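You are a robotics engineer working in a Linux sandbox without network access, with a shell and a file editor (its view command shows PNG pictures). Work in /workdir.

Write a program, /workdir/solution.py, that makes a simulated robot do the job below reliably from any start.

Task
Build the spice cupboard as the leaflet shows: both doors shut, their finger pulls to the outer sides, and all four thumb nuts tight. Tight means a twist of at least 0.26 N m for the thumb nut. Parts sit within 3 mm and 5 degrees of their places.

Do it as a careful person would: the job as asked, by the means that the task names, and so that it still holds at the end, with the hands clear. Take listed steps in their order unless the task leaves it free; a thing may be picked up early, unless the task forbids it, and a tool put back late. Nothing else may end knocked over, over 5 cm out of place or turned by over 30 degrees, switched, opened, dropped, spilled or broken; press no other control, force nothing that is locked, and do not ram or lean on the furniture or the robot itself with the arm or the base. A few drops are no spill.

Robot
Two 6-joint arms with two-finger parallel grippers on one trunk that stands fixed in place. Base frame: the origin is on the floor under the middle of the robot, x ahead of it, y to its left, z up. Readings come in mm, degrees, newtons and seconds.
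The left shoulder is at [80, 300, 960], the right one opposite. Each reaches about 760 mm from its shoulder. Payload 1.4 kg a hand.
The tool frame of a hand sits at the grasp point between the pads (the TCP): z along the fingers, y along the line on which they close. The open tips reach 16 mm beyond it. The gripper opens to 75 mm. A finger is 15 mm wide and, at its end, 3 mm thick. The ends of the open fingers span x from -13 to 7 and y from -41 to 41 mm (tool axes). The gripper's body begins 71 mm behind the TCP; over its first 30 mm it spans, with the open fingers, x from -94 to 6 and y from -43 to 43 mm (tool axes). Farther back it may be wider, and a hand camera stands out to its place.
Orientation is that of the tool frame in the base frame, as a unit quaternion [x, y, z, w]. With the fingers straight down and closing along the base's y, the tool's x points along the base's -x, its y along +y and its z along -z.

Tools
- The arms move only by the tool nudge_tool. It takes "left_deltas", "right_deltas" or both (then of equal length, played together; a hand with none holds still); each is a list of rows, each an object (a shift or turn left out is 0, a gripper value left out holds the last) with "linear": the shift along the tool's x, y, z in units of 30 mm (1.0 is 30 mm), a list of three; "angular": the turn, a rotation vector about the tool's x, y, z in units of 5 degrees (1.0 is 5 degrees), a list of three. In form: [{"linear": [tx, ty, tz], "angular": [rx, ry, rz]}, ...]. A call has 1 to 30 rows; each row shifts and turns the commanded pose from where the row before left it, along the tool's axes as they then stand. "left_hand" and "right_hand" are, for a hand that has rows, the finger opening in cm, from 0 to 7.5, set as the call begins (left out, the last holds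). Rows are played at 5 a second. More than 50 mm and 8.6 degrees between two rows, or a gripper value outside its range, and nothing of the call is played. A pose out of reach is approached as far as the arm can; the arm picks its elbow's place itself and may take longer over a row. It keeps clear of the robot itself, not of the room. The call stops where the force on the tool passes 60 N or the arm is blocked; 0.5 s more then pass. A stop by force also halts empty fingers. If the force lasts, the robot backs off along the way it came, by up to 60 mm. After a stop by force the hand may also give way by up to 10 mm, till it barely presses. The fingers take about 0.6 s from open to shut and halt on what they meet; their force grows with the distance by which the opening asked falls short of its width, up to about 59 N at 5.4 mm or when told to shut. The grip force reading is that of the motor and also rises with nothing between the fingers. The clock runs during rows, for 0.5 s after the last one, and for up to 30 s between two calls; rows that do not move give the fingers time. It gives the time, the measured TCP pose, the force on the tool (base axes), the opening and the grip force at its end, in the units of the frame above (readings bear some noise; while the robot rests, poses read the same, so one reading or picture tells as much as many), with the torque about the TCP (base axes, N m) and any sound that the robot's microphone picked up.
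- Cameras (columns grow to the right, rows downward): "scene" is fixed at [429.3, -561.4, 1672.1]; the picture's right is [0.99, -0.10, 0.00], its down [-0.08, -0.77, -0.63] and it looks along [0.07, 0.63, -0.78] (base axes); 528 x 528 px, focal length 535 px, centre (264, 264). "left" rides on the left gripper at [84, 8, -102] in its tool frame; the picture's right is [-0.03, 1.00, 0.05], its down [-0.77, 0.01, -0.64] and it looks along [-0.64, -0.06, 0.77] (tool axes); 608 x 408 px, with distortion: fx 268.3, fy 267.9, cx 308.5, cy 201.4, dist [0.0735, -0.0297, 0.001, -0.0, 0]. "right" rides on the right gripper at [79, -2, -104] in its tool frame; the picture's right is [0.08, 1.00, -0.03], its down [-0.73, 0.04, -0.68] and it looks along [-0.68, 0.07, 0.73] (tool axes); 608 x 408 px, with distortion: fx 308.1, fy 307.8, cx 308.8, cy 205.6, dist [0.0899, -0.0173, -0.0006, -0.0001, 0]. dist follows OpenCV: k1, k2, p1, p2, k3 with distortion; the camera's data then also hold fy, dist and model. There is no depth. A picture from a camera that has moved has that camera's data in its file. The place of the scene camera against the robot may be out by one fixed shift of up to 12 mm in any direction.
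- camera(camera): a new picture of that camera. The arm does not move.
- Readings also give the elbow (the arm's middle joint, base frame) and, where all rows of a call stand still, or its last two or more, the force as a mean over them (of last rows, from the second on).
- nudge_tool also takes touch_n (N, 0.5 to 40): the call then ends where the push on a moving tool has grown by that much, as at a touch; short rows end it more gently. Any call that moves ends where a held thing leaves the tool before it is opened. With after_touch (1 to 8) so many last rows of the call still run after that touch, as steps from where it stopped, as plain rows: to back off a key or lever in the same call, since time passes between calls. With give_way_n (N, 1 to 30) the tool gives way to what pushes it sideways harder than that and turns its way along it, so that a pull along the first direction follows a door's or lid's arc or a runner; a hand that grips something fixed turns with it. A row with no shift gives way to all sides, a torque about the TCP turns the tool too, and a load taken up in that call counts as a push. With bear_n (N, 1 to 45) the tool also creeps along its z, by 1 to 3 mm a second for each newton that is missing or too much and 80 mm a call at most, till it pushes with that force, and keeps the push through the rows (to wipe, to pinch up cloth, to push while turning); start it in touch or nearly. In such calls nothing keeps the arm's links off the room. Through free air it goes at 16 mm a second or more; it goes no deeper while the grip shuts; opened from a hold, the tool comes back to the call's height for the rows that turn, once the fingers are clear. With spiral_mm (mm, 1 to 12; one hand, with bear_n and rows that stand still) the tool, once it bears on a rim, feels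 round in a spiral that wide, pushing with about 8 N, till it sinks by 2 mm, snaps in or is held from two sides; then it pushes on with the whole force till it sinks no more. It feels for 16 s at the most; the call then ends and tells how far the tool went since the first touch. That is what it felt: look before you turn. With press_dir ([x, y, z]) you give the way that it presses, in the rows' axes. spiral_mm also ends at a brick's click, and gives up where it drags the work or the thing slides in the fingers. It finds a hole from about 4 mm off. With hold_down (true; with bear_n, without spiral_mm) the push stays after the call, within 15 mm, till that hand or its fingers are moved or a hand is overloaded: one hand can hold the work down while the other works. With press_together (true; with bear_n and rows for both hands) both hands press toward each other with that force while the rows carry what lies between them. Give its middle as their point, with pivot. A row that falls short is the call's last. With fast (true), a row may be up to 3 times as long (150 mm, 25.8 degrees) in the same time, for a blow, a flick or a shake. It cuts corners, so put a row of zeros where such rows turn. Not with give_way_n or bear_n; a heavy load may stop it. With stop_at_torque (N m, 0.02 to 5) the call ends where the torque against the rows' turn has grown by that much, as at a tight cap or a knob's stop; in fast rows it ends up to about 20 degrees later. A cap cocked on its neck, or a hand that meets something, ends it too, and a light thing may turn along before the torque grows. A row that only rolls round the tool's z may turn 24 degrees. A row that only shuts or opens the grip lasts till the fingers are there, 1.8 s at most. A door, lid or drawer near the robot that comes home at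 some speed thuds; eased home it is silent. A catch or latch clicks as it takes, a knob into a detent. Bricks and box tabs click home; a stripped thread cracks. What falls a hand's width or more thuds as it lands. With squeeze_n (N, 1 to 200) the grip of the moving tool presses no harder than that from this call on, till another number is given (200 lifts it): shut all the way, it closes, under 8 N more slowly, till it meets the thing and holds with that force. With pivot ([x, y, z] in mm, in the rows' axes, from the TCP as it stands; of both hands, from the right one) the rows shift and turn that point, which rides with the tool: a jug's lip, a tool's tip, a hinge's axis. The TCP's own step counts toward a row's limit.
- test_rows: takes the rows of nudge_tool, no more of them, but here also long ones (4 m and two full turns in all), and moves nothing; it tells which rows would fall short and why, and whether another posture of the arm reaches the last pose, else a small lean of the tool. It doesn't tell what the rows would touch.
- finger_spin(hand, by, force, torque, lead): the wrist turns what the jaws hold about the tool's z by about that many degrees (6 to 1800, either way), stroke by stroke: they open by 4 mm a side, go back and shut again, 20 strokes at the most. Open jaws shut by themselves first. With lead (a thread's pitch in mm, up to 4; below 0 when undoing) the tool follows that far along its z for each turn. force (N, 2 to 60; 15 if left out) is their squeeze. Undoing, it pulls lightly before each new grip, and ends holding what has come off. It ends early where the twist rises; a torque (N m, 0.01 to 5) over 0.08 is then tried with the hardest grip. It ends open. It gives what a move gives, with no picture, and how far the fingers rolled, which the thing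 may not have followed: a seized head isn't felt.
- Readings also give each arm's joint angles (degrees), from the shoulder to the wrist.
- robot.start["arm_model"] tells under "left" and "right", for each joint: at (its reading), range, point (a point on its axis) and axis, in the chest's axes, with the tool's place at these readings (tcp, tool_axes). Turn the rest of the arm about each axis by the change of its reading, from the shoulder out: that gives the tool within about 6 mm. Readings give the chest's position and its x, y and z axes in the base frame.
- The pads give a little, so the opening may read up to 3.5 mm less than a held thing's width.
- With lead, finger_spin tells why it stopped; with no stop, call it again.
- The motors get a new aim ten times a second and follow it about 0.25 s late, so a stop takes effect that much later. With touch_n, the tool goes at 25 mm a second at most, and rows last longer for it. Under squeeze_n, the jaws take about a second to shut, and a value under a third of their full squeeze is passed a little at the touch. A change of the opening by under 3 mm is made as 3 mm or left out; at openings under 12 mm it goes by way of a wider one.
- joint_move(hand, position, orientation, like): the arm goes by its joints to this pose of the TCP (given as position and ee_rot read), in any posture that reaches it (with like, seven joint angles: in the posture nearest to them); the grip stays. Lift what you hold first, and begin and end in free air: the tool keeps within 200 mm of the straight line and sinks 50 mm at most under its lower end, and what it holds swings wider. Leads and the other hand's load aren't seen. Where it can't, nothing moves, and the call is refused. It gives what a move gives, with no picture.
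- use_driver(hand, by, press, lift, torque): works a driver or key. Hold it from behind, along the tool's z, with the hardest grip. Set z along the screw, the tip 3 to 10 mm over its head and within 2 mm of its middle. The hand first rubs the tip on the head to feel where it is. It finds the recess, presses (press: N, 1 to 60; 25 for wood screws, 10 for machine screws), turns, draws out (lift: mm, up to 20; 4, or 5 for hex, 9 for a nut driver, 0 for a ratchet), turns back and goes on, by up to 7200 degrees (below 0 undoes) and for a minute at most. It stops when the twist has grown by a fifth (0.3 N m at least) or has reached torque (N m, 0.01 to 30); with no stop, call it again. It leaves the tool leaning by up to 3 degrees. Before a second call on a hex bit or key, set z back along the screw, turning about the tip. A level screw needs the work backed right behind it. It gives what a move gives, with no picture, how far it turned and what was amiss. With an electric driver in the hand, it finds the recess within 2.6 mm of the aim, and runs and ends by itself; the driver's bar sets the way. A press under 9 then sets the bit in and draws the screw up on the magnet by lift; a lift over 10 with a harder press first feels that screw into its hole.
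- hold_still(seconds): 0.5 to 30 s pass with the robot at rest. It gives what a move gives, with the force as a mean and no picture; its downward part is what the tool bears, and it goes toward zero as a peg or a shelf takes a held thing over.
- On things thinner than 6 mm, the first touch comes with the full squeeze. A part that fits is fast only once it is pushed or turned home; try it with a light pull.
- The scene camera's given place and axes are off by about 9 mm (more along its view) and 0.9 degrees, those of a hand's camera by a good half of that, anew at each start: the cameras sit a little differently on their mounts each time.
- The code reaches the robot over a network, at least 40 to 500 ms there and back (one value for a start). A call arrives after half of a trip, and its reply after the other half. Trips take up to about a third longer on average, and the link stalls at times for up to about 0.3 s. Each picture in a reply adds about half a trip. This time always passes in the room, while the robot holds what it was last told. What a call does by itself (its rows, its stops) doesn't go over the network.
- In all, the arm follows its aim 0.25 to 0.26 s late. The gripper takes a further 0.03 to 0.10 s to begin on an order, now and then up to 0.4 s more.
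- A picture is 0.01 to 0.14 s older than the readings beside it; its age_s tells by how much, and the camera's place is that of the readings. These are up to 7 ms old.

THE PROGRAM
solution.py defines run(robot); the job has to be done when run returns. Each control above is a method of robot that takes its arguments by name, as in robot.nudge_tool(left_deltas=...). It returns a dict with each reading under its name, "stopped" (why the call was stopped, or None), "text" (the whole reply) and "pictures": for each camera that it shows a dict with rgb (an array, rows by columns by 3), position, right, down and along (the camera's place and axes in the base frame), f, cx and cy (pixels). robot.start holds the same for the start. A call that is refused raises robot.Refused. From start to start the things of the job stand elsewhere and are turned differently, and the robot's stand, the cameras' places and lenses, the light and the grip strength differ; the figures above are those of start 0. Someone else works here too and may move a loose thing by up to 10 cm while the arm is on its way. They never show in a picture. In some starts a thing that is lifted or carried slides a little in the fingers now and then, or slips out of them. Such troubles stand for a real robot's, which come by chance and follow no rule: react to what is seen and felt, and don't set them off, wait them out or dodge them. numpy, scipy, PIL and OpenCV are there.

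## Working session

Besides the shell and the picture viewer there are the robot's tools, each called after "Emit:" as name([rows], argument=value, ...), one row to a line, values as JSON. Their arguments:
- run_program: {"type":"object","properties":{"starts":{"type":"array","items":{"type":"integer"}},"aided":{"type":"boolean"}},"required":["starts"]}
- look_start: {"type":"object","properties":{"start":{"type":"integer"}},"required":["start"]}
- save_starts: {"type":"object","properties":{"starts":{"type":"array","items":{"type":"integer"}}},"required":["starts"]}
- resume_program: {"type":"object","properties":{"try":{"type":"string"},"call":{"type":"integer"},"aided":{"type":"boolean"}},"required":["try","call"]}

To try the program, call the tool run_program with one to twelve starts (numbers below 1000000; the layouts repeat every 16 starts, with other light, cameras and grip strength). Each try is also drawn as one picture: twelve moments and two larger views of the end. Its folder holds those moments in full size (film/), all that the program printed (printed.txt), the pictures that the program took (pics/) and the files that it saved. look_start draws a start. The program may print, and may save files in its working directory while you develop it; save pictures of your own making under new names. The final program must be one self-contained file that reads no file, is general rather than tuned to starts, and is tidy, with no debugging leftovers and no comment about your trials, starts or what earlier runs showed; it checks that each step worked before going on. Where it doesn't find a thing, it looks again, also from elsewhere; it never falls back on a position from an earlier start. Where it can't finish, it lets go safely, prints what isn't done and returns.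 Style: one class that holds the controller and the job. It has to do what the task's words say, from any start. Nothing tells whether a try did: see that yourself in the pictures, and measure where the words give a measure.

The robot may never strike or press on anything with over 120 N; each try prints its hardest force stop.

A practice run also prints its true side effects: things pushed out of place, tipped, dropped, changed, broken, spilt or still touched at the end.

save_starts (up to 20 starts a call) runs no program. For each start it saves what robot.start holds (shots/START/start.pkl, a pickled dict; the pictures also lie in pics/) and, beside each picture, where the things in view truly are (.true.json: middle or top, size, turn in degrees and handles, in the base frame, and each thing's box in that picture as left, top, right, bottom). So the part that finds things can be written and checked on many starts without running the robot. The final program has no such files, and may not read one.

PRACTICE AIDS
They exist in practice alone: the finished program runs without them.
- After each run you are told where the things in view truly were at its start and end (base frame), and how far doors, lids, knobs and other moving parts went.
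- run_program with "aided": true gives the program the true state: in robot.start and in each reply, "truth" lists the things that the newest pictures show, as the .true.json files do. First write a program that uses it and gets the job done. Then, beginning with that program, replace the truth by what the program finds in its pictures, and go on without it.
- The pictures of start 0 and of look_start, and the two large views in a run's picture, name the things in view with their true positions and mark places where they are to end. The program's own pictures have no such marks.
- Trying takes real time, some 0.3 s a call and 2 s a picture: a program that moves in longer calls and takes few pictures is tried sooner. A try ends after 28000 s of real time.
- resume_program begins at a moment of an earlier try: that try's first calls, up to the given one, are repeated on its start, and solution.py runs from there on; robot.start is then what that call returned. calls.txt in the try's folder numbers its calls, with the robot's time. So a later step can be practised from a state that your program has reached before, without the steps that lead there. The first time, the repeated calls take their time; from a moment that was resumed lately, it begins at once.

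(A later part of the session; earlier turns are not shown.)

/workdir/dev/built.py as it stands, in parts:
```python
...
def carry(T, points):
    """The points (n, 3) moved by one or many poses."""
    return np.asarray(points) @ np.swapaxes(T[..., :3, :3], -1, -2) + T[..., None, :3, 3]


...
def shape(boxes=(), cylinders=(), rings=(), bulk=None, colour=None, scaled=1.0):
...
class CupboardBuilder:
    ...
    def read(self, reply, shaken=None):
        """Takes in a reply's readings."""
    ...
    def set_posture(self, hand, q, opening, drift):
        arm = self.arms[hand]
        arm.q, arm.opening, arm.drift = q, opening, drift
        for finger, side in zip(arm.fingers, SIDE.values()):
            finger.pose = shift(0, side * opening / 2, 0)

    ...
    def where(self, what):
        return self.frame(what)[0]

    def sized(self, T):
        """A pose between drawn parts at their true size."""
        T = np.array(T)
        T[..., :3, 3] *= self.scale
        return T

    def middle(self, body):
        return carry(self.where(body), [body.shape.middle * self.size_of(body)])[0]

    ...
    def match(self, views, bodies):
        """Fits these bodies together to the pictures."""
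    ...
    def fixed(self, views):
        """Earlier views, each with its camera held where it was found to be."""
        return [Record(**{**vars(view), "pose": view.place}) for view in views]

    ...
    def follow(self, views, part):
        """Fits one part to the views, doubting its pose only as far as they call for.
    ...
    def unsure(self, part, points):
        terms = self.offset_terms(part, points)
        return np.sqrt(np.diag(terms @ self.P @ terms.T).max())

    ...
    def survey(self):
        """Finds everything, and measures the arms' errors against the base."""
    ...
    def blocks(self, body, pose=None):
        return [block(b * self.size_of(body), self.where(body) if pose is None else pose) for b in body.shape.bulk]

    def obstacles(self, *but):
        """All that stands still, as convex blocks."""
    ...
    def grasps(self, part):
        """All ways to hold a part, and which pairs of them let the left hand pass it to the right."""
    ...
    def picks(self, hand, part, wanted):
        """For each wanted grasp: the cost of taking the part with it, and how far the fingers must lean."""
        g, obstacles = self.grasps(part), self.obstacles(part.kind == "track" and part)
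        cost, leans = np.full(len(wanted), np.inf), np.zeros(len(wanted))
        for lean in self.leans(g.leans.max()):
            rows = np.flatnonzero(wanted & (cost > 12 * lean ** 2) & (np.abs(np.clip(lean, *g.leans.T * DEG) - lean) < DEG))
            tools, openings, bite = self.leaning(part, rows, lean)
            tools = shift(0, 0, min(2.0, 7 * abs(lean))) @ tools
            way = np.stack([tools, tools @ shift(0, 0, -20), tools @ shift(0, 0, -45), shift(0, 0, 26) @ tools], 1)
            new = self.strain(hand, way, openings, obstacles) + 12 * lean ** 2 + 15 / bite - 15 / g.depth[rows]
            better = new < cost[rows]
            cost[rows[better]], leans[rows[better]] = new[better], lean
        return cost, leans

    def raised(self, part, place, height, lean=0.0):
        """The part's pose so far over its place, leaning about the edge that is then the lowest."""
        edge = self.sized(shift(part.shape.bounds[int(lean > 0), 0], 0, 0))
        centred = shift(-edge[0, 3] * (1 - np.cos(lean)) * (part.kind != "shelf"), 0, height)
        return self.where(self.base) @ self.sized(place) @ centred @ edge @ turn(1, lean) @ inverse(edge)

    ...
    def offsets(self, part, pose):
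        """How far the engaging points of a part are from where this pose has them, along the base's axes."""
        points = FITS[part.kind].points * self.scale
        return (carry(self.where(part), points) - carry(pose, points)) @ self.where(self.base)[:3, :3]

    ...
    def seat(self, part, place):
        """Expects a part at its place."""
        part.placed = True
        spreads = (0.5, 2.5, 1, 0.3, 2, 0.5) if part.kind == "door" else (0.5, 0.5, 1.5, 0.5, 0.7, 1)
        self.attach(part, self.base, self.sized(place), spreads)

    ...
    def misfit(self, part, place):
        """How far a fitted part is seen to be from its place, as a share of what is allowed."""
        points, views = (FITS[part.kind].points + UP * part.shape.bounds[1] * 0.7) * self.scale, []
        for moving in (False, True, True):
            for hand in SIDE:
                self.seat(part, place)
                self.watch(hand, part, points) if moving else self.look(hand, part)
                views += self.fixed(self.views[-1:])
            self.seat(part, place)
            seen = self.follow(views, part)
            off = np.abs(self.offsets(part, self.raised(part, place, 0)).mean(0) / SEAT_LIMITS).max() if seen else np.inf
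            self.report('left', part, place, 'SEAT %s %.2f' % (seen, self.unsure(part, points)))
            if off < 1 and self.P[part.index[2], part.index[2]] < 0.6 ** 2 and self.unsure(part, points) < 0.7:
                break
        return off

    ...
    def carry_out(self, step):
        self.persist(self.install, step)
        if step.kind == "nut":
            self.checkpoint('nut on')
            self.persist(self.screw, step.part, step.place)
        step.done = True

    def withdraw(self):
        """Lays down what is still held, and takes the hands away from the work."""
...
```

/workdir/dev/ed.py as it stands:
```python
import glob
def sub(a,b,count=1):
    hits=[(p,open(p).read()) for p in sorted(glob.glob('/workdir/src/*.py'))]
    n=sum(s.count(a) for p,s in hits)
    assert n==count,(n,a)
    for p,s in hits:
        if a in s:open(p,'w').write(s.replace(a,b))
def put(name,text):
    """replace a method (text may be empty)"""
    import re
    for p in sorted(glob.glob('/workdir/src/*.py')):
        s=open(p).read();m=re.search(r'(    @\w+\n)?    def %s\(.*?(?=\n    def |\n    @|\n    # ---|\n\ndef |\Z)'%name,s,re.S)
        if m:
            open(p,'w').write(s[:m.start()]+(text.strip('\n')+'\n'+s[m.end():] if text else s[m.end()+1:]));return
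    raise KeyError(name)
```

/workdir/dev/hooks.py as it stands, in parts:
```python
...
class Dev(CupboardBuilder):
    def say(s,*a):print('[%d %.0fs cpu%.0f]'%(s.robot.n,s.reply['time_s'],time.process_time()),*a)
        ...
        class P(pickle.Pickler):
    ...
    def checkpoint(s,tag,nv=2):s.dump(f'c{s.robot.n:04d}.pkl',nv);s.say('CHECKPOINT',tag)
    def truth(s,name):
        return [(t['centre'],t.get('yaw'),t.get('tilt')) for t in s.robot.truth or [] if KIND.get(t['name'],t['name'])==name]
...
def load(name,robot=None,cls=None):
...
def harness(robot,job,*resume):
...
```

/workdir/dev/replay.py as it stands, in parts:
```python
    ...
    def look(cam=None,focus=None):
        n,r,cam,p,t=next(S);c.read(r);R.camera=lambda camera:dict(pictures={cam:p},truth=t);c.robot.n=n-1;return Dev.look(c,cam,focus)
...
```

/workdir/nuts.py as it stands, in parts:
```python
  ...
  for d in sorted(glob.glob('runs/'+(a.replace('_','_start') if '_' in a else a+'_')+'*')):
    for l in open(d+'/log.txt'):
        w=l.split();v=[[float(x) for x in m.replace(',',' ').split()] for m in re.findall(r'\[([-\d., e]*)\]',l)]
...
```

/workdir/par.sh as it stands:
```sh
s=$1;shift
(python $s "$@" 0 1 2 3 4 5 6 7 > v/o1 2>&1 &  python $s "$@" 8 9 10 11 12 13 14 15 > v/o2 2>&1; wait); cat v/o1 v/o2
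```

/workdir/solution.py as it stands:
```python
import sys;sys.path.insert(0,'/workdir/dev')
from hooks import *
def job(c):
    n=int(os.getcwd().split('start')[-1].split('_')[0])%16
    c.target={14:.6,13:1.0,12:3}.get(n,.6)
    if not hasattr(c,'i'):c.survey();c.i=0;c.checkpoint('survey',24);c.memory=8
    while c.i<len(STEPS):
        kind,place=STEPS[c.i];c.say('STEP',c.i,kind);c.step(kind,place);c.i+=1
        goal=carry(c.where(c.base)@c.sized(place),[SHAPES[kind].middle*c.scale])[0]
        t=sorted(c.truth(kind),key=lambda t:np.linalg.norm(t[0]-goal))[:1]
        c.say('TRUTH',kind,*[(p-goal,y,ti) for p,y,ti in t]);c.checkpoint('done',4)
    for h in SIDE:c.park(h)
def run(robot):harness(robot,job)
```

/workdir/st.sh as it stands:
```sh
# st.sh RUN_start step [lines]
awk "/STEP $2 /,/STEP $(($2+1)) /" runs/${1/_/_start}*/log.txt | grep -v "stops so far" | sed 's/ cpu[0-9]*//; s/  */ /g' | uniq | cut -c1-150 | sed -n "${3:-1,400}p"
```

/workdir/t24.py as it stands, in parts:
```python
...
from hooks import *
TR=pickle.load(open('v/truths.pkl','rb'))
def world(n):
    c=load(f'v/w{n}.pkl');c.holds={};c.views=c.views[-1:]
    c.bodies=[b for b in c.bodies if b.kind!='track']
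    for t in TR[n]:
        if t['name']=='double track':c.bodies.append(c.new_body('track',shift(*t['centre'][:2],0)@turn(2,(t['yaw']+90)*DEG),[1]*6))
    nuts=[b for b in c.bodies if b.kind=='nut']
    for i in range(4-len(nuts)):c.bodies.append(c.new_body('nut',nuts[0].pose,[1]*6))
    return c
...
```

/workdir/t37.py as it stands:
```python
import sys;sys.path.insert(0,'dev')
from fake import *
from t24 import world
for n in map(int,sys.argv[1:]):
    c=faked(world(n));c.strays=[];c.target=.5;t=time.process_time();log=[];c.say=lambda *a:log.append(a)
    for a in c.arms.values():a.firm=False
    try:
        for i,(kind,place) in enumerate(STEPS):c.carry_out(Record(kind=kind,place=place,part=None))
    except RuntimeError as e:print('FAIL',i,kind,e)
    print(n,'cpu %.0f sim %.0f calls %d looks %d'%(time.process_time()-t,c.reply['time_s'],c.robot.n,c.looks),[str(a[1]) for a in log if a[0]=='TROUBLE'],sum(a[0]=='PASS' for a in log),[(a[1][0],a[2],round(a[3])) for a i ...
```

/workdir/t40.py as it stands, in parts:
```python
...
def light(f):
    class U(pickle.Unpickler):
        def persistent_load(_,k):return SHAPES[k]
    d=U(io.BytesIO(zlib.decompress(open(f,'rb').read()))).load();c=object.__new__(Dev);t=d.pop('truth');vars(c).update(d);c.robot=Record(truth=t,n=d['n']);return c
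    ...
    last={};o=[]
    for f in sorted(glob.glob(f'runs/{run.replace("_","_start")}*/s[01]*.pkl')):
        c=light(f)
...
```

View /workdir/v/a.png

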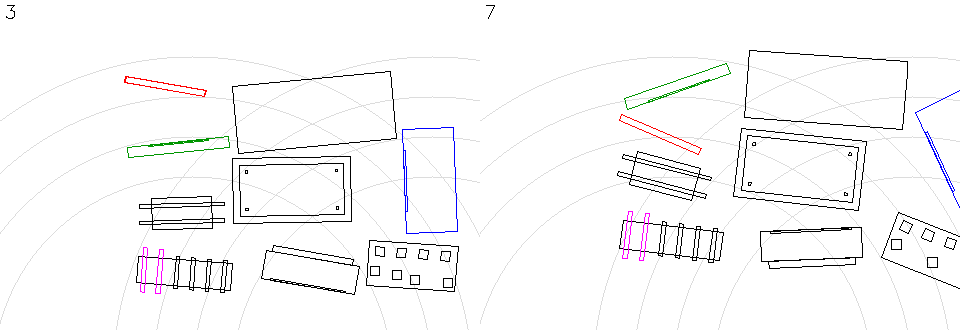

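```bash
cd /workdir && python - <<'E'
import sys;sys.path.insert(0,'dev')
from ed import *
sub('''        g, obstacles = self.grasps(part), self.obstacles(part.kind == "track" and part)
''','''        g, obstacles = self.grasps(part), self.obstacles(part)
        if part.kind != "track":
            obstacles += [(planes + (0, 0, 0, 2), tips) for planes, tips in self.blocks(part)]
''')
import pickle
TR=pickle.load(open('v/truths.pkl','rb'))
print([sum(t['name']=='double track' for t in TR[n]) for n in range(16)])
s=open('t24.py').read()
s=s.replace("if t['name']=='double track':c.bodies","if t['name']=='double track' and not any(b.kind=='track' for b in c.bodies):c.bodies")
open('t24.py','w').write(s)
E
bash par.sh t24.py tra rai top she
```

```text
[1, 1, 1, 2, 1, 1, 2, 1, 1, 1, 1, 1, 1, 1, 1, 1]
0 8s tra:l L-18 d12|she:l|top:rlrl|rai:l-12rl L-12
1 8s tra:l-6|she:l+12|top:r+30|rai:l-18r
2 8s tra:l+42rl L-12 d12|she:l-6 L-6|top:rl|rai:l-12 L-12
3 8s tra:l+48rl L-12 d12|she:l|top:r|rai:l-18 L-12
4 8s tra:l+6 L-12 d12|she:r|top:r-6|rai:l+12 L-24
5 8s tra:lrl L12|she:l+6|top:l-12|rai:l
6 8s tra:l+6|she:l|top:r-12l|rai:l-24 L-24
7 8s tra:l+6 L-24 d13|she:rlr|top:r|rai:l+42rlr L-12
8 8s tra:l-18rl L-12 d12|she:r|top:r-12l|rai:l-36r
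9 8s tra:l L-12 d12|she:l|top:r-12l|rai:l-12
10 8s tra:l+42rl L-6|she:r|top:rlr|rai:l-24r L-6
11 8s tra:l|she:l|top:r|rai:l-24 L-12
12 8s tra:l L-12 d12|she:l|top:l-12|rai:l
13 8s tra:l L-12 d12|she:r-6|top:r|rai:l+6
14 8s tra:l d12|she:l|top:rl|rai:l+12 L-6
15 8s tra:l|she:l|top:r-12l|rai:l+6
```

```bash
cd /workdir && (python t37.py 0 3 > v/o1 2>&1 & python t37.py 7 8 > v/o2 2>&1; wait); cat v/o1 v/o2
cat > dev/harness_full.py <<'E'
import sys;sys.path.insert(0,'/workdir/dev')
from hooks import *
def job(c):
    if not hasattr(c,'i'):c.survey();c.i=0;c.checkpoint('survey',24)
    while c.i<len(STEPS):
        s=c.steps[c.i];kind,place=s.kind,s.place;c.say('STEP',c.i,kind);c.carry_out(s);c.i+=1
        goal=carry(c.where(c.base)@c.sized(place),[SHAPES[kind].middle*c.scale])[0]-6*UP*(kind=='nut')
        t=sorted(c.truth(kind),key=lambda t:np.linalg.norm(t[0]-goal))[:1]
        c.say('TRUTH',kind,*[(p-goal,y,ti) for p,y,ti in t]);c.checkpoint('done',4)
        if t and kind!='nut' and np.linalg.norm(t[0][0]-goal)>15:return
    for s in c.steps[12:14]:c.say('NOTE door %.1f'%c.misfit(s.part,s.place))
    c.withdraw()
def run(robot):harness(robot,job)
E
cp dev/harness_full.py solution.py
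```

```text
0 cpu 140 sim 2298 calls 890 looks 346 [] 15 [('l', 97.5, 40), ('r', 60.0, 70), ('l', 165.0, 10), ('r', 105.0, 60)]
3 cpu 148 sim 2024 calls 722 looks 317 [] 8 [('l', 135.0, 40), ('r', 105.0, 40), ('l', 187.5, 10), ('r', 150.0, 20)]
7 cpu 149 sim 2218 calls 851 looks 337 [] 13 [('l', 67.5, 50), ('r', 90.0, 40), ('l', 135.0, 40), ('r', 165.0, 20)]
8 cpu 133 sim 2025 calls 720 looks 310 [] 6 [('l', 90.0, 40), ('r', 142.5, 40), ('l', 180.0, 10), ('r', 187.5, 10)]
```

```bash
cd /workdir && cat > t49.py <<'E'
"""replay of the seat checks"""
import sys;sys.path.insert(0,'dev')
from replay import *
from t40 import light
for run in [a for a in sys.argv[1:] if '_' in a]:
    d=glob.glob(f'runs/{run.replace("_","_start")}*')[0];ids=None;o=[]
    for l in open(d+'/log.txt'):
        w=l.split()
        if len(w)<5:continue
        if w[3]=='STEP':i=int(w[4])
        if w[3:5]==['REPORT','down']:ids=[]
        if w[3]=='look' and ids is not None:ids.append(int(w[0][1:]))
        if w[3]=='MISFIT':
            fs=[f'{d}/s{n:04d}.pkl' for n in ids];ids=None;c=load(fs[0]);c.say=c.dump=lambda *a:0;kind,place=STEPS[i]
            goal=carry(c.where(c.base)@c.sized(place),[SHAPES[kind].middle*c.scale])[0]
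            part=min([b for b in c.bodies if b.kind==kind],key=lambda b:np.linalg.norm(c.middle(b)-goal));views=[];r=[]
            for f in fs:
                s=light(f);v=s.views[-1];G=v.given;c.read(s.reply)
                for h in SIDE:c.set_posture(h,*v.arms[h])
                p=dict(rgb=cv2.imdecode(v.rgb,1),f=v.focal[0],fy=v.focal[1],cx=v.centre[0]+.5,cy=v.centre[1]+.5,dist=v.lens,position=G[:3,3],right=G[:3,0],down=G[:3,1],along=G[:3,2])
                c.robot=Record(camera=lambda camera:dict(pictures={camera:p}),n=0)
                c.seat(part,place);c.look(v.camera,part);views+=c.fixed(c.views[-1:])
                if len(views)==2 or f==fs[-1]:
                    c.seat(part,place);seen=c.follow(views,part);off=c.offsets(part,c.raised(part,place,0)).mean(0)
                    points=(FITS[kind].points+UP*part.shape.bounds[1]*.7)*c.scale;q=max(c.ladder,key=lambda f:f.support)
                    r.append('%s%.1f/q%.2f%s'%('' if seen else 'X',np.abs(off/SEAT_LIMITS).max(),q.quality,'' if c.P[part.index[2],part.index[2]]<.36 and c.unsure(part,points)<.7 else '?')+(str(off.round()) if np.abs(off/SEAT_LIMITS).max()>1 else ''))
            o.append('%d%s '%(i,kind[:3])+','.join(r).replace('0.','.'))
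    print(run,' | '.join(o),flush=True)
E
(python t49.py 018_65 018_69 018_78 > v/o1 2>&1 & python t49.py 018_75 018_76 018_77 > v/o2 2>&1; wait); cat v/o1 v/o2
```

```text
018_65 0pos .1/q.84 | 1pos .2/q.84 | 2pos .4/q.89 | 3pos .1/q.82 | 4lon .3/q.97,.3/q.97 | 5sho .2/q.87 | 6sho .2/q.87?,.2/q.74 | 7tra 1.2/q.81?[ . -. -2.],.2/q.83 | 8she .4/q.89 | 9lon X.0/q.23?,X.0/q.24? | 10sho .2/q.91 | 11sho .6/q.77 | 12doo .6/q.83,.4/q.80 | 13doo .3/q.90 | 14top .5/q.80 | 15rai .3/q.85 | 16nut .1/q.84 | 17nut .1/q.91 | 18nut .1/q.90 | 19nut .2/q.80
018_69 0pos .3/q.72 | 1pos 1.8/q.88[-1. -1.  4.],1.6/q.83[-.  .  3.] | 2pos .1/q.91 | 3pos .3/q.94 | 4lon .3/q.92 | 5sho .2/q.62?,.1/q.69 | 6sho .2/q.55?,X.0/q.35? | 7tra 1.0/q.68[. . 2.] | 8she .3/q.79 | 9lon .4/q.53,.3/q.80 | 10sho .9/q.94 | 11sho .3/q.99 | 12doo X.0/q.44?,X.0/q.34? | 13doo .7/q.82 | 14top .3/q.87 | 15rai .1/q.80 | 16nut .4/q.75 | 17nut .7/q.80 | 18nut .7/q.84 | 19nut .7/q.88
018_78 0pos .1/q.70,.2/q.80 | 1pos .1/q.91 | 2pos .1/q.79 | 3pos .1/q.83 | 4lon .5/q.87?,.2/q.86 | 5sho .2/q.73?,.1/q.87 | 6sho .2/q.90,.3/q.93 | 7tra .6/q.73?,.5/q.76
018_75 0pos .1/q.75 | 1pos 1.0/q.87 | 2pos .2/q.90 | 3pos .1/q.63 | 4lon .1/q1.00 | 5sho .2/q.88?,.1/q.90 | 6sho X.0/q.48?,X.0/q.36? | 7tra 2.2/q.58?[-.  .  4.],.1/q.68 | 8she .3/q.84 | 9lon .2/q.92 | 10sho .2/q.91 | 11sho .1/q.82 | 12doo .5/q.68,2.6/q.53[-1.  6.  3.] | 13doo .3/q.56,X.0/q.38? | 14top .4/q.80 | 15rai .3/q.93 | 16nut .1/q.85 | 17nut .3/q.84 | 18nut .1/q.72 | 19nut .5/q.88
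018_76 0pos .2/q.84 | 1pos .2/q.92 | 2pos .2/q.88 | 3pos .1/q.94 | 4lon .2/q.90?,.3/q.98 | 5sho .2/q.88? | 6sho .1/q.83? | 7tra .3/q.71,.1/q.74 | 8she .2/q.92 | 9lon .3/q.94 | 10sho .2/q.81 | 11sho .2/q.90 | 12doo .3/q.96 | 13doo .3/q.92 | 14top .5/q.89 | 15rai .3/q.78 | 16nut .4/q.80
018_77 0pos .3/q.87 | 1pos .1/q.86 | 2pos .2/q.83 | 3pos .1/q.76 | 4lon .1/q.90 | 5sho .1/q.99 | 6sho .2/q.77,.2/q.82 | 7tra .1/q.67?,.3/q.79 | 8she .3/q.86 | 9lon .1/q.95 | 10sho .1/q.92 | 11sho .2/q.88 | 12doo .5/q.94 | 13doo .6/q.96 | 14top .4/q.89 | 15rai .4/q.85 | 16nut .1/q.73
```

```bash
cd /workdir && python - <<'E'
import sys;sys.path.insert(0,'dev')
from ed import *
sub('''            if off < 1 and self.P[part.index[2], part.index[2]] < 0.6 ** 2 and self.unsure(part, points) < 0.7:
''','''            sure = self.P[part.index[2], part.index[2]] < 0.6 ** 2 and self.unsure(part, points) < 0.7
            if off < 1 and sure and self.match(views, [part]).quality > 0.72:
''')
E
python t37.py 14
```

```text
14 cpu 127 sim 2022 calls 689 looks 302 [] 4 [('l', 157.5, 20), ('l', 105.0, 30), ('l', 187.5, 0), ('l', 180.0, 10)]
```

Emit:
run_program(starts=[80,81,82,83,87,88,90,95], aided=true)

```text
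start 80: the program ran to its end; ended at 2357 s after 1061 calls; force stops 0; side effects: none; picture: runs/019_start80/film.png
truly, at the start (base frame, mm): double track middle [559.0, 469.0, 739.0], turned -82.0 degrees; short plank middle [344.0, 441.0, 769.0], turned -165.0 degrees; short plank middle [355.0, 402.0, 769.0], turned -165.0 degrees; short plank middle [366.0, 363.0, 769.0], turned -165.0 degrees; notched shelf middle [433.0, 91.0, 746.0], turned -72.0 degrees; short plank middle [376.0, 323.0, 769.0], turned -165.0 degrees; long plank middle [442.0, 456.0, 769.0], turned 91.0 degrees; long plank middle [485.0, 457.0, 769.0], turned 91.0 degrees; cabinet top middle [717.0, -167.0, 759.0], turned 10.0 degrees; sliding door middle [322.0, 523.0, 802.0], turned 15.0 degrees; sliding door middle [333.0, 484.0, 802.0], turned 15.0 degrees; corner post middle [485.0, -92.0, 806.0], turned 106.0 degrees; hanging rail middle [714.0, 530.0, 747.0], turned -132.0 degrees; corner post middle [501.0, -146.0, 806.0], turned 107.0 degrees; corner post middle [517.0, -200.0, 806.0], turned 106.0 degrees; corner post middle [532.0, -254.0, 806.0], turned 106.0 degrees
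truly, at the end (base frame, mm): double track middle [556.0, 127.0, 764.0], turned 103.0 degrees; short plank middle [577.0, 252.0, 858.0], turned 12.0 degrees; short plank middle [630.0, 25.0, 858.0], turned -167.0 degrees; short plank middle [577.0, 253.0, 788.0], turned -167.0 degrees; notched shelf middle [612.0, 141.0, 831.0], turned -77.0 degrees; short plank middle [630.0, 25.0, 788.0], turned -167.0 degrees; cabinet top middle [604.0, 138.0, 898.0], turned -77.0 degrees; sliding door middle [542.0, 179.0, 824.0], turned -77.0 degrees; sliding door middle [571.0, 77.0, 824.0], turned 103.0 degrees; corner post middle [624.0, 263.0, 822.0], turned -165.0 degrees; hanging rail middle [652.0, 149.0, 912.0], turned -77.0 degrees; corner post middle [677.0, 37.0, 822.0], turned -165.0 degrees; corner post middle [530.0, 242.0, 822.0], turned -167.0 degrees; corner post middle [582.0, 14.0, 822.0], turned 104.0 degrees; thumb nut middle [420.0, -89.0, 760.0], turned -45.0 degrees; thumb nut middle [429.0, -173.0, 760.0], turned 167.0 degrees

start 81: the program ran to its end; ended at 1547 s after 710 calls; force stops 0; side effects: none; picture: runs/019_start81/film.png
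truly, at the start (base frame, mm): double track middle [600.0, 339.0, 731.0], turned -90.0 degrees; short plank middle [358.0, 383.0, 763.0], turned 175.0 degrees; short plank middle [355.0, 339.0, 763.0], turned 175.0 degrees; short plank middle [351.0, 295.0, 763.0], turned 175.0 degrees; notched shelf middle [334.0, 3.0, 738.0], turned 95.0 degrees; short plank middle [347.0, 251.0, 763.0], turned 175.0 degrees; long plank middle [482.0, 362.0, 763.0], turned 74.0 degrees; long plank middle [527.0, 349.0, 763.0], turned 74.0 degrees; cabinet top middle [611.0, -419.0, 755.0], turned 64.0 degrees; sliding door middle [366.0, 475.0, 799.0], turned -5.0 degrees; sliding door middle [362.0, 431.0, 799.0], turned -5.0 degrees; corner post middle [496.0, -224.0, 803.0], turned 73.0 degrees; hanging rail middle [641.0, 341.0, 739.0], turned -91.0 degrees; corner post middle [481.0, -283.0, 803.0], turned 76.0 degrees; corner post middle [466.0, -342.0, 803.0], turned 76.0 degrees; corner post middle [451.0, -401.0, 803.0], turned 76.0 degrees
truly, at the end (base frame, mm): double track middle [464.0, 7.0, 758.0], turned 87.0 degrees; short plank middle [523.0, 131.0, 860.0], turned 177.0 degrees; short plank middle [510.0, -121.0, 860.0], turned 177.0 degrees; short plank middle [523.0, 131.0, 784.0], turned 177.0 degrees; notched shelf middle [525.0, 4.0, 831.0], turned -93.0 degrees; long plank middle [569.0, 3.0, 860.0], turned -93.0 degrees; cabinet top middle [611.0, -419.0, 755.0], turned 64.0 degrees; sliding door middle [354.0, 330.0, 727.0], turned -42.0 degrees; sliding door middle [464.0, -50.0, 823.0], turned 87.0 degrees; corner post middle [575.0, 128.0, 821.0], turned 86.0 degrees; hanging rail middle [641.0, 341.0, 739.0], turned -91.0 degrees; corner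 post middle [563.0, -124.0, 821.0], turned 89.0 degrees; corner post middle [470.0, 134.0, 821.0], turned 177.0 degrees; corner post middle [458.0, -119.0, 821.0], turned 177.0 degrees; thumb nut middle [433.0, -196.0, 754.0], turned -57.0 degrees; thumb nut middle [431.0, -267.0, 754.0], turned -133.0 degrees

start 82: the program ran to its end; ended at 1992 s after 833 calls; force stops 0; side effects: none; picture: runs/019_start82/film.png
truly, at the start (base frame, mm): double track middle [738.0, 419.0, 745.0], turned -53.0 degrees; short plank middle [326.0, 416.0, 775.0], turned -170.0 degrees; short plank middle [333.0, 376.0, 775.0], turned -170.0 degrees; short plank middle [340.0, 336.0, 775.0], turned -170.0 degrees; notched shelf middle [367.0, 77.0, 752.0], turned 78.0 degrees; short plank middle [346.0, 295.0, 775.0], turned -170.0 degrees; long plank middle [470.0, 433.0, 775.0], turned 97.0 degrees; long plank middle [513.0, 438.0, 775.0], turned 97.0 degrees; cabinet top middle [594.0, -208.0, 767.0], turned -74.0 degrees; sliding door middle [312.0, 500.0, 809.0], turned 10.0 degrees; sliding door middle [319.0, 460.0, 809.0], turned 10.0 degrees; corner post middle [416.0, -161.0, 812.0], turned 102.0 degrees; hanging rail middle [590.0, 403.0, 753.0], turned -79.0 degrees; corner post middle [428.0, -216.0, 812.0], turned 15.0 degrees; corner post middle [440.0, -271.0, 812.0], turned 14.0 degrees; corner post middle [452.0, -326.0, 812.0], turned 102.0 degrees
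truly, at the end (base frame, mm): double track middle [488.0, 90.0, 771.0], turned -84.0 degrees; short plank middle [525.0, 212.0, 865.0], turned -174.0 degrees; short plank middle [548.0, -21.0, 865.0], turned 6.0 degrees; short plank middle [525.0, 212.0, 795.0], turned -174.0 degrees; notched shelf middle [545.0, 96.0, 838.0], turned -84.0 degrees; long plank middle [585.0, 100.0, 865.0], turned -84.0 degrees; cabinet top middle [594.0, -208.0, 767.0], turned -74.0 degrees; sliding door middle [493.0, 38.0, 831.0], turned 96.0 degrees; sliding door middle [383.0, 225.0, 809.0], turned 15.0 degrees; corner post middle [573.0, 217.0, 829.0], turned -173.0 degrees; hanging rail middle [590.0, 403.0, 753.0], turned -79.0 degrees; corner post middle [597.0, -16.0, 829.0], turned 8.0 degrees; corner post middle [500.0, -26.0, 829.0], turned -174.0 degrees; thumb nut middle [339.0, -162.0, 767.0], turned -165.0 degrees; thumb nut middle [351.0, -233.0, 767.0], turned -91.0 degrees; thumb nut middle [387.0, -278.0, 767.0], turned -80.0 degrees

start 83: the program ran to its end; ended at 1217 s after 475 calls; force stops 0; side effects: none; picture: runs/019_start83/film.png
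truly, at the start (base frame, mm): double track middle [783.0, 367.0, 728.0], turned 80.0 degrees; short plank middle [319.0, 338.0, 757.0], turned 175.0 degrees; short plank middle [315.0, 298.0, 757.0], turned 175.0 degrees; short plank middle [312.0, 259.0, 757.0], turned 175.0 degrees; notched shelf middle [327.0, 3.0, 735.0], turned -100.0 degrees; short plank middle [309.0, 219.0, 757.0], turned 175.0 degrees; long plank middle [446.0, 324.0, 757.0], turned 91.0 degrees; long plank middle [487.0, 325.0, 757.0], turned 91.0 degrees; cabinet top middle [550.0, -295.0, 750.0], turned -178.0 degrees; sliding door middle [325.0, 420.0, 789.0], turned -5.0 degrees; sliding door middle [322.0, 380.0, 789.0], turned -5.0 degrees; corner post middle [372.0, -171.0, 793.0], turned 86.0 degrees; hanging rail middle [632.0, 333.0, 736.0], turned -84.0 degrees; corner post middle [368.0, -225.0, 793.0], turned 86.0 degrees; corner post middle [364.0, -280.0, 793.0], turned 86.0 degrees; corner post middle [360.0, -334.0, 793.0], turned 86.0 degrees
truly, at the end (base frame, mm): double track middle [857.0, 354.0, 728.0], turned 89.0 degrees; short plank middle [319.0, 338.0, 757.0], turned 175.0 degrees; short plank middle [315.0, 298.0, 757.0], turned 175.0 degrees; short plank middle [524.0, 162.0, 776.0], turned -179.0 degrees; notched shelf middle [327.0, 3.0, 735.0], turned -100.0 degrees; short plank middle [528.0, -64.0, 776.0], turned -179.0 degrees; long plank middle [445.0, 324.0, 757.0], turned 91.0 degrees; long plank middle [573.0, 50.0, 776.0], turned -89.0 degrees; cabinet top middle [550.0, -295.0, 750.0], turned -178.0 degrees; sliding door middle [325.0, 420.0, 789.0], turned -5.0 degrees; sliding door middle [322.0, 380.0, 789.0], turned -5.0 degrees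; corner post middle [571.0, 163.0, 809.0], turned -178.0 degrees; hanging rail middle [632.0, 333.0, 736.0], turned -84.0 degrees; corner post middle [575.0, -64.0, 809.0], turned 91.0 degrees; corner post middle [477.0, 161.0, 809.0], turned -180.0 degrees; corner post middle [481.0, -65.0, 809.0], turned 91.0 degrees

start 87: the program ran to its end; ended at 4157 s after 1618 calls; force stops 0; side effects: none; picture: runs/019_start87/film.png
truly, at the start (base frame, mm): double track middle [663.0, 329.0, 735.0], turned -113.0 degrees; short plank middle [403.0, 323.0, 766.0], turned 173.0 degrees; short plank middle [398.0, 281.0, 766.0], turned 173.0 degrees; short plank middle [393.0, 239.0, 766.0], turned 173.0 degrees; notched shelf middle [381.0, -50.0, 742.0], turned 93.0 degrees; short plank middle [387.0, 197.0, 766.0], turned 173.0 degrees; long plank middle [539.0, 324.0, 766.0], turned 75.0 degrees; long plank middle [582.0, 313.0, 766.0], turned 75.0 degrees; cabinet top middle [624.0, -429.0, 758.0], turned -155.0 degrees; sliding door middle [413.0, 410.0, 801.0], turned -7.0 degrees; sliding door middle [408.0, 368.0, 801.0], turned -7.0 degrees; corner post middle [433.0, -285.0, 804.0], turned 69.0 degrees; hanging rail middle [785.0, 287.0, 743.0], turned 109.0 degrees; corner post middle [413.0, -340.0, 804.0], turned 69.0 degrees; corner post middle [392.0, -395.0, 804.0], turned 69.0 degrees; corner post middle [371.0, -449.0, 804.0], turned 69.0 degrees
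truly, at the end (base frame, mm): double track middle [528.0, -16.0, 761.0], turned 83.0 degrees; short plank middle [564.0, -142.0, 859.0], turned -6.0 degrees; notched shelf middle [587.0, -22.0, 831.0], turned -96.0 degrees; short plank middle [564.0, -142.0, 786.0], turned -6.0 degrees; cabinet top middle [577.0, -21.0, 900.0], turned -97.0 degrees; sliding door middle [531.0, 39.0, 824.0], turned -97.0 degrees; sliding door middle [524.0, -70.0, 824.0], turned 83.0 degrees; hanging rail middle [629.0, -27.0, 915.0], turned -96.0 degrees; corner post middle [614.0, -147.0, 822.0], turned 84.0 degrees; corner post middle [541.0, 105.0, 822.0], turned -5.0 degrees; corner post middle [514.0, -136.0, 822.0], turned 84.0 degrees; thumb nut middle [641.0, 94.0, 910.0], turned -57.0 degrees; thumb nut middle [614.0, -147.0, 910.0], turned 16.0 degrees; thumb nut middle [541.0, 105.0, 907.0], turned 165.0 degrees; thumb nut middle [514.0, -135.0, 907.0], turned 145.0 degrees; post board middle [371.0, -355.0, 740.0], turned -110.0 degrees

start 88: the program ran to its end; ended at 1372 s after 642 calls; force stops 0; side effects: none; picture: runs/019_start88/film.png
truly, at the start (base frame, mm): double track middle [647.0, 297.0, 732.0], turned -92.0 degrees; short plank middle [416.0, 301.0, 761.0], turned 173.0 degrees; short plank middle [421.0, 261.0, 761.0], turned 173.0 degrees; short plank middle [417.0, 222.0, 761.0], turned 173.0 degrees; notched shelf middle [385.0, 7.0, 738.0], turned -93.0 degrees; short plank middle [412.0, 183.0, 761.0], turned 173.0 degrees; long plank middle [523.0, 290.0, 761.0], turned 86.0 degrees; long plank middle [564.0, 287.0, 761.0], turned 86.0 degrees; cabinet top middle [662.0, -407.0, 751.0], turned 63.0 degrees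; sliding door middle [435.0, 382.0, 793.0], turned -7.0 degrees; sliding door middle [430.0, 343.0, 793.0], turned -7.0 degrees; corner post middle [362.0, -187.0, 797.0], turned 91.0 degrees; hanging rail middle [697.0, 215.0, 739.0], turned -111.0 degrees; corner post middle [363.0, -241.0, 797.0], turned 91.0 degrees; corner post middle [364.0, -296.0, 797.0], turned 91.0 degrees; corner post middle [364.0, -350.0, 797.0], turned 91.0 degrees
truly, at the end (base frame, mm): double track middle [485.0, -3.0, 756.0], turned -102.0 degrees; short plank middle [554.0, 98.0, 847.0], turned 168.0 degrees; short plank middle [508.0, -123.0, 847.0], turned 168.0 degrees; short plank middle [554.0, 99.0, 780.0], turned 168.0 degrees; notched shelf middle [539.0, -14.0, 821.0], turned -102.0 degrees; short plank middle [508.0, -122.0, 780.0], turned 168.0 degrees; long plank middle [577.0, -22.0, 847.0], turned 78.0 degrees; cabinet top middle [662.0, -407.0, 751.0], turned 63.0 degrees; sliding door middle [453.0, 352.0, 794.0], turned -4.0 degrees; sliding door middle [478.0, -54.0, 815.0], turned 78.0 degrees; corner post middle [600.0, 89.0, 813.0], turned 170.0 degrees; hanging rail middle [697.0, 215.0, 739.0], turned -111.0 degrees; corner post middle [554.0, -132.0, 813.0], turned -10.0 degrees; corner post middle [508.0, 108.0, 813.0], turned 168.0 degrees; corner post middle [462.0, -113.0, 813.0], turned 168.0 degrees; thumb nut middle [318.0, -289.0, 753.0], turned -162.0 degrees

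start 90: the program ran to its end; ended at 963 s after 340 calls; force stops 0; side effects: none; picture: runs/019_start90/film.png
truly, at the start (base frame, mm): double track middle [754.0, 257.0, 743.0], turned -82.0 degrees; short plank middle [412.0, 316.0, 776.0], turned -179.0 degrees; short plank middle [412.0, 271.0, 776.0], turned -179.0 degrees; short plank middle [413.0, 227.0, 776.0], turned -179.0 degrees; notched shelf middle [385.0, -80.0, 750.0], turned -91.0 degrees; short plank middle [413.0, 183.0, 776.0], turned -179.0 degrees; long plank middle [549.0, 328.0, 776.0], turned 73.0 degrees; long plank middle [594.0, 315.0, 776.0], turned 73.0 degrees; cabinet top middle [653.0, -361.0, 765.0], turned -14.0 degrees; sliding door middle [411.0, 408.0, 812.0], turned 1.0 degrees; sliding door middle [411.0, 363.0, 812.0], turned 1.0 degrees; corner post middle [402.0, -269.0, 815.0], turned -92.0 degrees; hanging rail middle [664.0, 274.0, 751.0], turned -101.0 degrees; corner post middle [397.0, -330.0, 815.0], turned 86.0 degrees; corner post middle [392.0, -391.0, 815.0], turned 86.0 degrees; corner post middle [387.0, -452.0, 815.0], turned 86.0 degrees
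truly, at the end (base frame, mm): double track middle [697.0, 257.0, 743.0], turned -92.0 degrees; short plank middle [412.0, 316.0, 776.0], turned -179.0 degrees; short plank middle [412.0, 271.0, 776.0], turned -179.0 degrees; short plank middle [549.0, 92.0, 797.0], turned 175.0 degrees; notched shelf middle [385.0, -80.0, 750.0], turned -91.0 degrees; short plank middle [526.0, -160.0, 797.0], turned 174.0 degrees; long plank middle [549.0, 328.0, 776.0], turned 73.0 degrees; long plank middle [590.0, -39.0, 797.0], turned 85.0 degrees; cabinet top middle [653.0, -361.0, 765.0], turned -14.0 degrees; sliding door middle [411.0, 408.0, 812.0], turned 1.0 degrees; sliding door middle [411.0, 364.0, 812.0], turned 1.0 degrees; corner post middle [602.0, 87.0, 833.0], turned -5.0 degrees; hanging rail middle [660.0, 275.0, 751.0], turned -101.0 degrees; corner post middle [497.0, 97.0, 833.0], turned 173.0 degrees; corner post middle [579.0, -165.0, 833.0], turned 87.0 degrees; corner post middle [474.0, -155.0, 833.0], turned -95.0 degrees

start 95: the program ran to its end; ended at 3243 s after 1223 calls; force stops 0; side effects: none; picture: runs/019_start95/film.png
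truly, at the start (base frame, mm): double track middle [512.0, 427.0, 727.0], turned -79.0 degrees; short plank middle [276.0, 383.0, 760.0], turned -173.0 degrees; short plank middle [281.0, 339.0, 760.0], turned -173.0 degrees; short plank middle [286.0, 295.0, 760.0], turned -173.0 degrees; notched shelf middle [318.0, 56.0, 734.0], turned -87.0 degrees; short plank middle [292.0, 251.0, 760.0], turned -173.0 degrees; long plank middle [383.0, 401.0, 760.0], turned 92.0 degrees; long plank middle [430.0, 403.0, 760.0], turned 92.0 degrees; cabinet top middle [722.0, -285.0, 749.0], turned 115.0 degrees; sliding door middle [265.0, 475.0, 796.0], turned 7.0 degrees; sliding door middle [271.0, 431.0, 796.0], turned 7.0 degrees; corner post middle [503.0, -121.0, 800.0], turned 106.0 degrees; hanging rail middle [575.0, 420.0, 735.0], turned 96.0 degrees; corner post middle [521.0, -180.0, 800.0], turned 106.0 degrees; corner post middle [538.0, -239.0, 800.0], turned 106.0 degrees; corner post middle [556.0, -298.0, 800.0], turned 106.0 degrees
truly, at the end (base frame, mm): double track middle [444.0, 71.0, 754.0], turned 97.0 degrees; short plank middle [482.0, 204.0, 857.0], turned -173.0 degrees; short plank middle [482.0, 204.0, 781.0], turned -173.0 degrees; notched shelf middle [506.0, 78.0, 827.0], turned -83.0 degrees; cabinet top middle [498.0, 79.0, 900.0], turned -83.0 degrees; sliding door middle [434.0, 129.0, 820.0], turned -83.0 degrees; sliding door middle [454.0, 15.0, 820.0], turned 97.0 degrees; corner post middle [534.0, 210.0, 817.0], turned -171.0 degrees; hanging rail middle [551.0, 86.0, 916.0], turned -83.0 degrees; corner post middle [429.0, 198.0, 817.0], turned -173.0 degrees; corner post middle [460.0, -55.0, 817.0], turned -82.0 degrees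; thumb nut middle [534.0, 210.0, 910.0], turned 79.0 degrees; thumb nut middle [429.0, 197.0, 907.0], turned 105.0 degrees; thumb nut middle [460.0, -55.0, 907.0], turned 140.0 degrees; plank holder middle [279.0, 361.0, 732.0], turned -83.0 degrees; long plank holder middle [406.0, 402.0, 732.0], turned -88.0 degrees
```

```bash
cd /workdir && python sm.py 019 | sed 's/ m0\.[0-9]//g'
```

```text
019_start80 | 0pos@39 l e2 e6 <feel 3> | 1pos@91 l e5 | 2pos@126 l e8 | 3pos@160 r e8 | 4lon@192 l > e8 <feel 14> | 5sho@239 l > e9 | 6sho@286 l e11 | 7tra@321 l e8 | 8she@367 l e11 | 9lon@398 l > e4 e2 e-3 e-3 e7 | 10sho@478 l > e6 | 11sho@522 l > > e0 e9 | 12doo@587 l > > e7 <shut -1.5> | 13doo@642 l e8 <shut 1.0> | 14top@675 r > > > e7 | 15rai@753 l-6 > > > > e7 | 16nut@841 {885 no nut was found} {929 no nut was found} {973 no nut was found} {1017 no nut was found} {1061 no nut was found} 
   RuntimeError: no nut was found END [1061 2357s cpu252]
019_start81 | 0pos@39 l e11 | 1pos@77 r e5 | 2pos@108 r e10 | 3pos@143 r e8 | 4lon@172 l > e7 | 5sho@224 l > e7 | 6sho@272 l <slid 6> e12 | 7tra@309 l {309 track is out of reach} l+6 e6 | 8she@357 l+12 e5 | 9lon@392 l > e8 | 10sho@437 l > e9 | 11sho@483 l e0 e0 e11 | 12doo@531 l > > e4 e5 <shut -4.2> | 13doo@604 l {606 door is not seen where it should b} l {661 door is out of reach} l {667 door is out of reach} l {685 door is out of reach} l {710 door is out of reach} 
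   RuntimeError: the door is out of reach END [710 1547s cpu173]
019_start82 | 0pos@39 l e2 e7 | 1pos@76 l e11 | 2pos@108 l e2 e8 <feel 1> | 3pos@153 r e5 | 4lon@186 l > e7 | 5sho@233 l > e8 | 6sho@280 l e-0 e10 | 7tra@322 l+42 > > e8 | 8she@389 l-12 e9 | 9lon@420 l <hover True 5> e7 | 10sho@467 l > e4 | 11sho@509 l e8 | 12doo@544 l !552:stopped {552 door has slipped out of fingers} {605 no door was found} l > > e8 <shut -0.5> T[-4,-2,2] | 13doo@661 {708 no door was found} {754 no door was found} l {800 door is out of reach} l {807 door is out of reach} l {833 door is out of reach} 
   RuntimeError: the door is out of reach END [833 1991s cpu193]
019_start83 | 0pos@39 l e2 e8 <feel 2> <feel 2> <feel 2> | 1pos@86 r e-0 e2 <hover True 10> > > > e2 e8 <feel 2> | 2pos@198 l e8 | 3pos@233 r e9 | 4lon@267 l > e6 <feel 5> | 5sho@316 l > e7 | 6sho@360 l > e2 e5 | 7tra@416 l+48 {433 track did not come between fingers} l+54 {457 track did not come between fingers} l {463 track is out of reach} l {469 track is out of reach} l {475 track is out of reach} 
   RuntimeError: the track is out of reach END [475 1217s cpu126]
019_start87 | 0pos@39 l e8 <feel 2> | 1pos@73 r e2 e11 <feel 2> | 2pos@122 r > e8 | 3pos@167 r e10 <feel 2> | 4lon@199 l > > e6 | 5sho@252 l > e8 | 6sho@299 l <slid 6> <slid 8> <hover True 5> <slid 13> <slid 7> <hover True 14> e9 | 7tra@395 l+12 e6 | 8she@435 r > > e14 | 9lon@496 l > e5 | 10sho@552 l > e7 | 11sho@593 l <hover True 8> <slid 6> <slid 12> <slid 15> <hover True 5> <slid 7> <hover True 8> <hover True 5> e12 | 12doo@707 l > > > e6 <shut -1.2> | 13doo@780 l e7 <shut 0.7> | 14top@819 r e9 | 15rai@853 l+42 > > > > e3 e8 | 16nut@940 l e2 e7 <tight 6.4 0.53> | 17nut@1130 r e2 e3 e2 e8 <tight 6.0 0.14> !1298:stopped <tight 6.2 0.53> T? | 18nut@1320 r e1 e2 e3 e2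 e6 <tight 5.2 0.14> <tight 7.1 0.53> T[99,-11,6] | 19nut@1492 r e10 !1585:stopped <tight 6.6 0.57> T? <door 0.1> <door 0.2> END [1618 4157s cpu277]
019_start88 | 0pos@39 l e4 <feel 3> | 1pos@73 r e6 | 2pos@107 l e2 e7 | 3pos@151 r e9 | 4lon@179 l > e4 | 5sho@226 l e10 | 6sho@264 l e9 | 7tra@299 l-18 > > > e7 | 8she@367 r e4 | 9lon@401 l > e7 | 10sho@447 l e10 | 11sho@482 l e6 | 12doo@509 l <slid 13> e6 <shut -3.0> | 13doo@549 l {551 door is not seen where it should b} l {600 door is out of reach} l {618 door is out of reach} l {636 door is out of reach} l {642 door is out of reach} 
   RuntimeError: the door is out of reach END [642 1371s cpu164]
019_start90 | 0pos@39 l e9 | 1pos@78 r e8 <feel 2> | 2pos@110 l e6 <feel 1> | 3pos@148 r e9 | 4lon@177 l > e8 | 5sho@221 r e8 | 6sho@259 l e10 | 7tra@298 l+42 {315 track did not come between fingers} l {322 track is out of reach} l {328 track is out of reach} l {334 track is out of reach} l {340 track is out of reach} 
   RuntimeError: the track is out of reach END [340 962s cpu107]
019_start95 | 0pos@39 l e6 | 1pos@75 r e12 | 2pos@105 r e2 e12 | 3pos@145 r e8 | 4lon@178 l e9 | 5sho@213 l > e9 | 6sho@256 l > e9 | 7tra@303 l e5 | 8she@338 l e1 e8 | 9lon@376 l e10 | 10sho@408 l > e7 | 11sho@454 l > > e9 | 12doo@512 l > e8 <shut -0.1> | 13doo@560 l e7 <shut 1.9> | 14top@595 r-12 > > e9 | 15rai@648 l e10 | 16nut@681 l e9 !782:stopped <tight 6.1 0.55> | 17nut@800 r e2 e2 e2 e8 <tight 5.7 0.68> | 18nut@969 r e6 <tight 5.7 0.54> | 19nut@1067 r e12 {1118 a nut does not get tight} {1128 a nut does not get tight} {1138 a nut does not get tight} <tight 5.5 0.60> T[104,12,3] <door 0.1> <door 0.6> END [1223 3242s cpu230]
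```

```bash
cd /workdir && bash st.sh 019_82 12 1,30; bash st.sh 019_81 13 1,16;  bash st.sh 019_88 13 1,16; python - <<'E'
import sys;sys.path.insert(0,'dev')
from t40 import *
for run,a,b in(('81',525,615),('82',540,565),('88',500,560)):
    last={}
    for f in sorted(glob.glob(f'runs/019_start{run}/s0*.pkl')):
        n=int(f[-8:-4])
        if a<=n<=b:
            c=light(f);o=[]
            for t in c.robot.truth:
                if 'door' in t['name'] or t['name']=='plank holder':
                    key=(t['name'],tuple(t['centre']))
                    if key not in last:o.append('%s %s y%s t%s'%(t['name'][-6:],[int(x) for x in t['centre']],t.get('yaw'),t.get('tilt')))
                    last[key]=1
            if o:print(run,n,*o)
E
```

```text
[544 1414s] STEP 12 door
[544 1414s] PLAN door left 4.721271082586137 45 0.0
[546 1420s] look left door 0.94/210 0.77/4536 0.98/662
[547 1426s] settle [-3.3 -0.5 41. ] -> 0.99
[548 1426s] look left door 0.90/210 0.78/4180 0.90/767
[549 1430s] settle [ 2. 1.7 33. ] -> 0.53
[550 1430s] look left door 1.00/210 0.78/3330 0.87/922
[550 1430s] settle -> 0.08
[551 1433s] gripped 3.1 3.8940224809539363 [-0.05 0. -0.07 0. 0. 0. ]
 ! 552 stopped in row 6 (left hand): the held thing left the tool; the commanded pose is now the measured one ['stopped in row 6 (left hand): the held
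[552 1435s] TROUBLE the door has slipped out of the fingers
[555 1442s] look left 1.00/205 0.80/1781
[557 1445s] look left 1.00/205 0.59/1381
[559 1448s] look left 1.00/205 0.51/801
[559 1448s] locate door 0.42/0.35 [327. 651. 5.]
[559 1448s] locate door 0.29/0.23 [475. 643. 4.]
[561 1451s] look left 0.97/205 0.72/5063
[563 1454s] look left 1.00/205 0.76/4000
[565 1457s] look left 0.97/205 0.78/4504
[565 1457s] locate door 0.54/0.57 [517. 69. 5.]
[565 1457s] locate door 0.52/0.37 [514. 116. 3.]
[567 1462s] look left 0.93/205 0.81/1443
[569 1465s] look left 0.95/205 0.85/1147
[571 1470s] look left 0.88/205 0.69/4223
[571 1470s] locate door 0.62/0.49 [711. 278. 3.]
[571 1470s] locate door 0.38/0.35 [353. 627. 3.]
[574 1476s] look right 0.94/197 0.72/3120
[576 1478s] look right 0.97/197 0.80/1752
[578 1481s] look right 1.00/197 0.83/1842
[578 1481s] locate door 0.52/0.46 [ 364. -422. 3.]
[604 1397s] STEP 13 door
[604 1397s] PLAN door left 0.6213306147366648 43 0.0
[606 1402s] look left door 0.99/233 0.85/2148 0.17/455X
[606 1402s] TROUBLE the door is not seen where it should be
[609 1408s] look left door 1.00/227 0.93/957 0.36/517X
[611 1410s] look left 0.89/227 1.00/43
[613 1412s] look left 1.00/227 1.00/639
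[615 1414s] look left 1.00/227 1.00/593
[615 1414s] locate door 0.47/0.46 [338. 614. 2.]
[615 1414s] locate door 0.35/0.35 [495. 563. 1.]
[617 1418s] look left 1.00/227 0.80/3575
[619 1420s] look left 1.00/227 0.90/2664
[621 1421s] look left 0.93/227 0.78/3011
[621 1421s] locate door 0.57/0.58 [498. -19. 4.]
[621 1421s] locate door 0.54/0.43 [508. 30. 2.]
[623 1426s] look left 0.99/227 0.98/1089
[549 1238s] STEP 13 door
[549 1238s] PLAN door left 0.4747942189758946 43 0.0
[551 1242s] look left door 1.00/184 0.76/4034 0.42/673X
[551 1242s] TROUBLE the door is not seen where it should be
[554 1247s] look left door 0.85/180 0.77/1943 0.14/558X
[556 1249s] look left 1.00/180 0.75/447
[558 1251s] look left 0.96/180 0.00/0X
[560 1254s] look left 1.00/180 0.73/1308
[560 1254s] locate door 0.62/0.49 [254. 324. 2.]
[560 1254s] locate door 0.52/0.46 [342. 478. 2.]
[562 1257s] look left 0.90/180 0.74/4031
[564 1259s] look left 0.97/180 0.83/3161
[566 1261s] look left 0.82/180 0.86/3817
[566 1261s] locate door 0.53/0.53 [ 483. -148. 1.]
[566 1261s] locate door 0.49/0.52 [508. -28. 2.]
[568 1265s] look left 0.65/180 0.90/795
81 525 g door [366, 475, 799] y-5.0 t3 g door [362, 431, 799] y-5.0 t3
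81 546 g door [354, 330, 727] y-42.0 t90 g door [440, 69, 1055] y72.0 t38
81 561 g door [396, 7, 996] y71.0 t25
81 573 g door [420, -33, 846] y87.0 t0
81 575 g door [420, -32, 846] y87.0 t0
81 579 g door [466, -38, 835] y88.0 t1
81 588 g door [465, -41, 829] y87.0 t1
81 591 g door [468, -40, 841] y87.0 t1
81 596 g door [465, -40, 827] y87.0 t1
81 599 g door [464, -51, 826] y87.0 t0
81 603 g door [464, -50, 823] y87.0 t0
82 543 g door [312, 500, 809] y10.0 t3 g door [319, 460, 809] y10.0 t3
82 555 g door [312, 501, 809] y10.0 t3 g door [320, 461, 809] y10.0 t5
88 501 g door [435, 382, 793] y-7.0 t3 g door [430, 343, 793] y-7.0 t3
88 523 g door [453, 352, 794] y-4.0 t9 g door [419, -30, 855] y78.0 t5
88 528 g door [434, -37, 837] y78.0 t0
88 535 g door [481, -41, 824] y78.0 t0
88 541 g door [479, -45, 816] y78.0 t0
88 544 g door [477, -54, 815] y78.0 t0
88 548 g door [478, -54, 815] y78.0 t0
```

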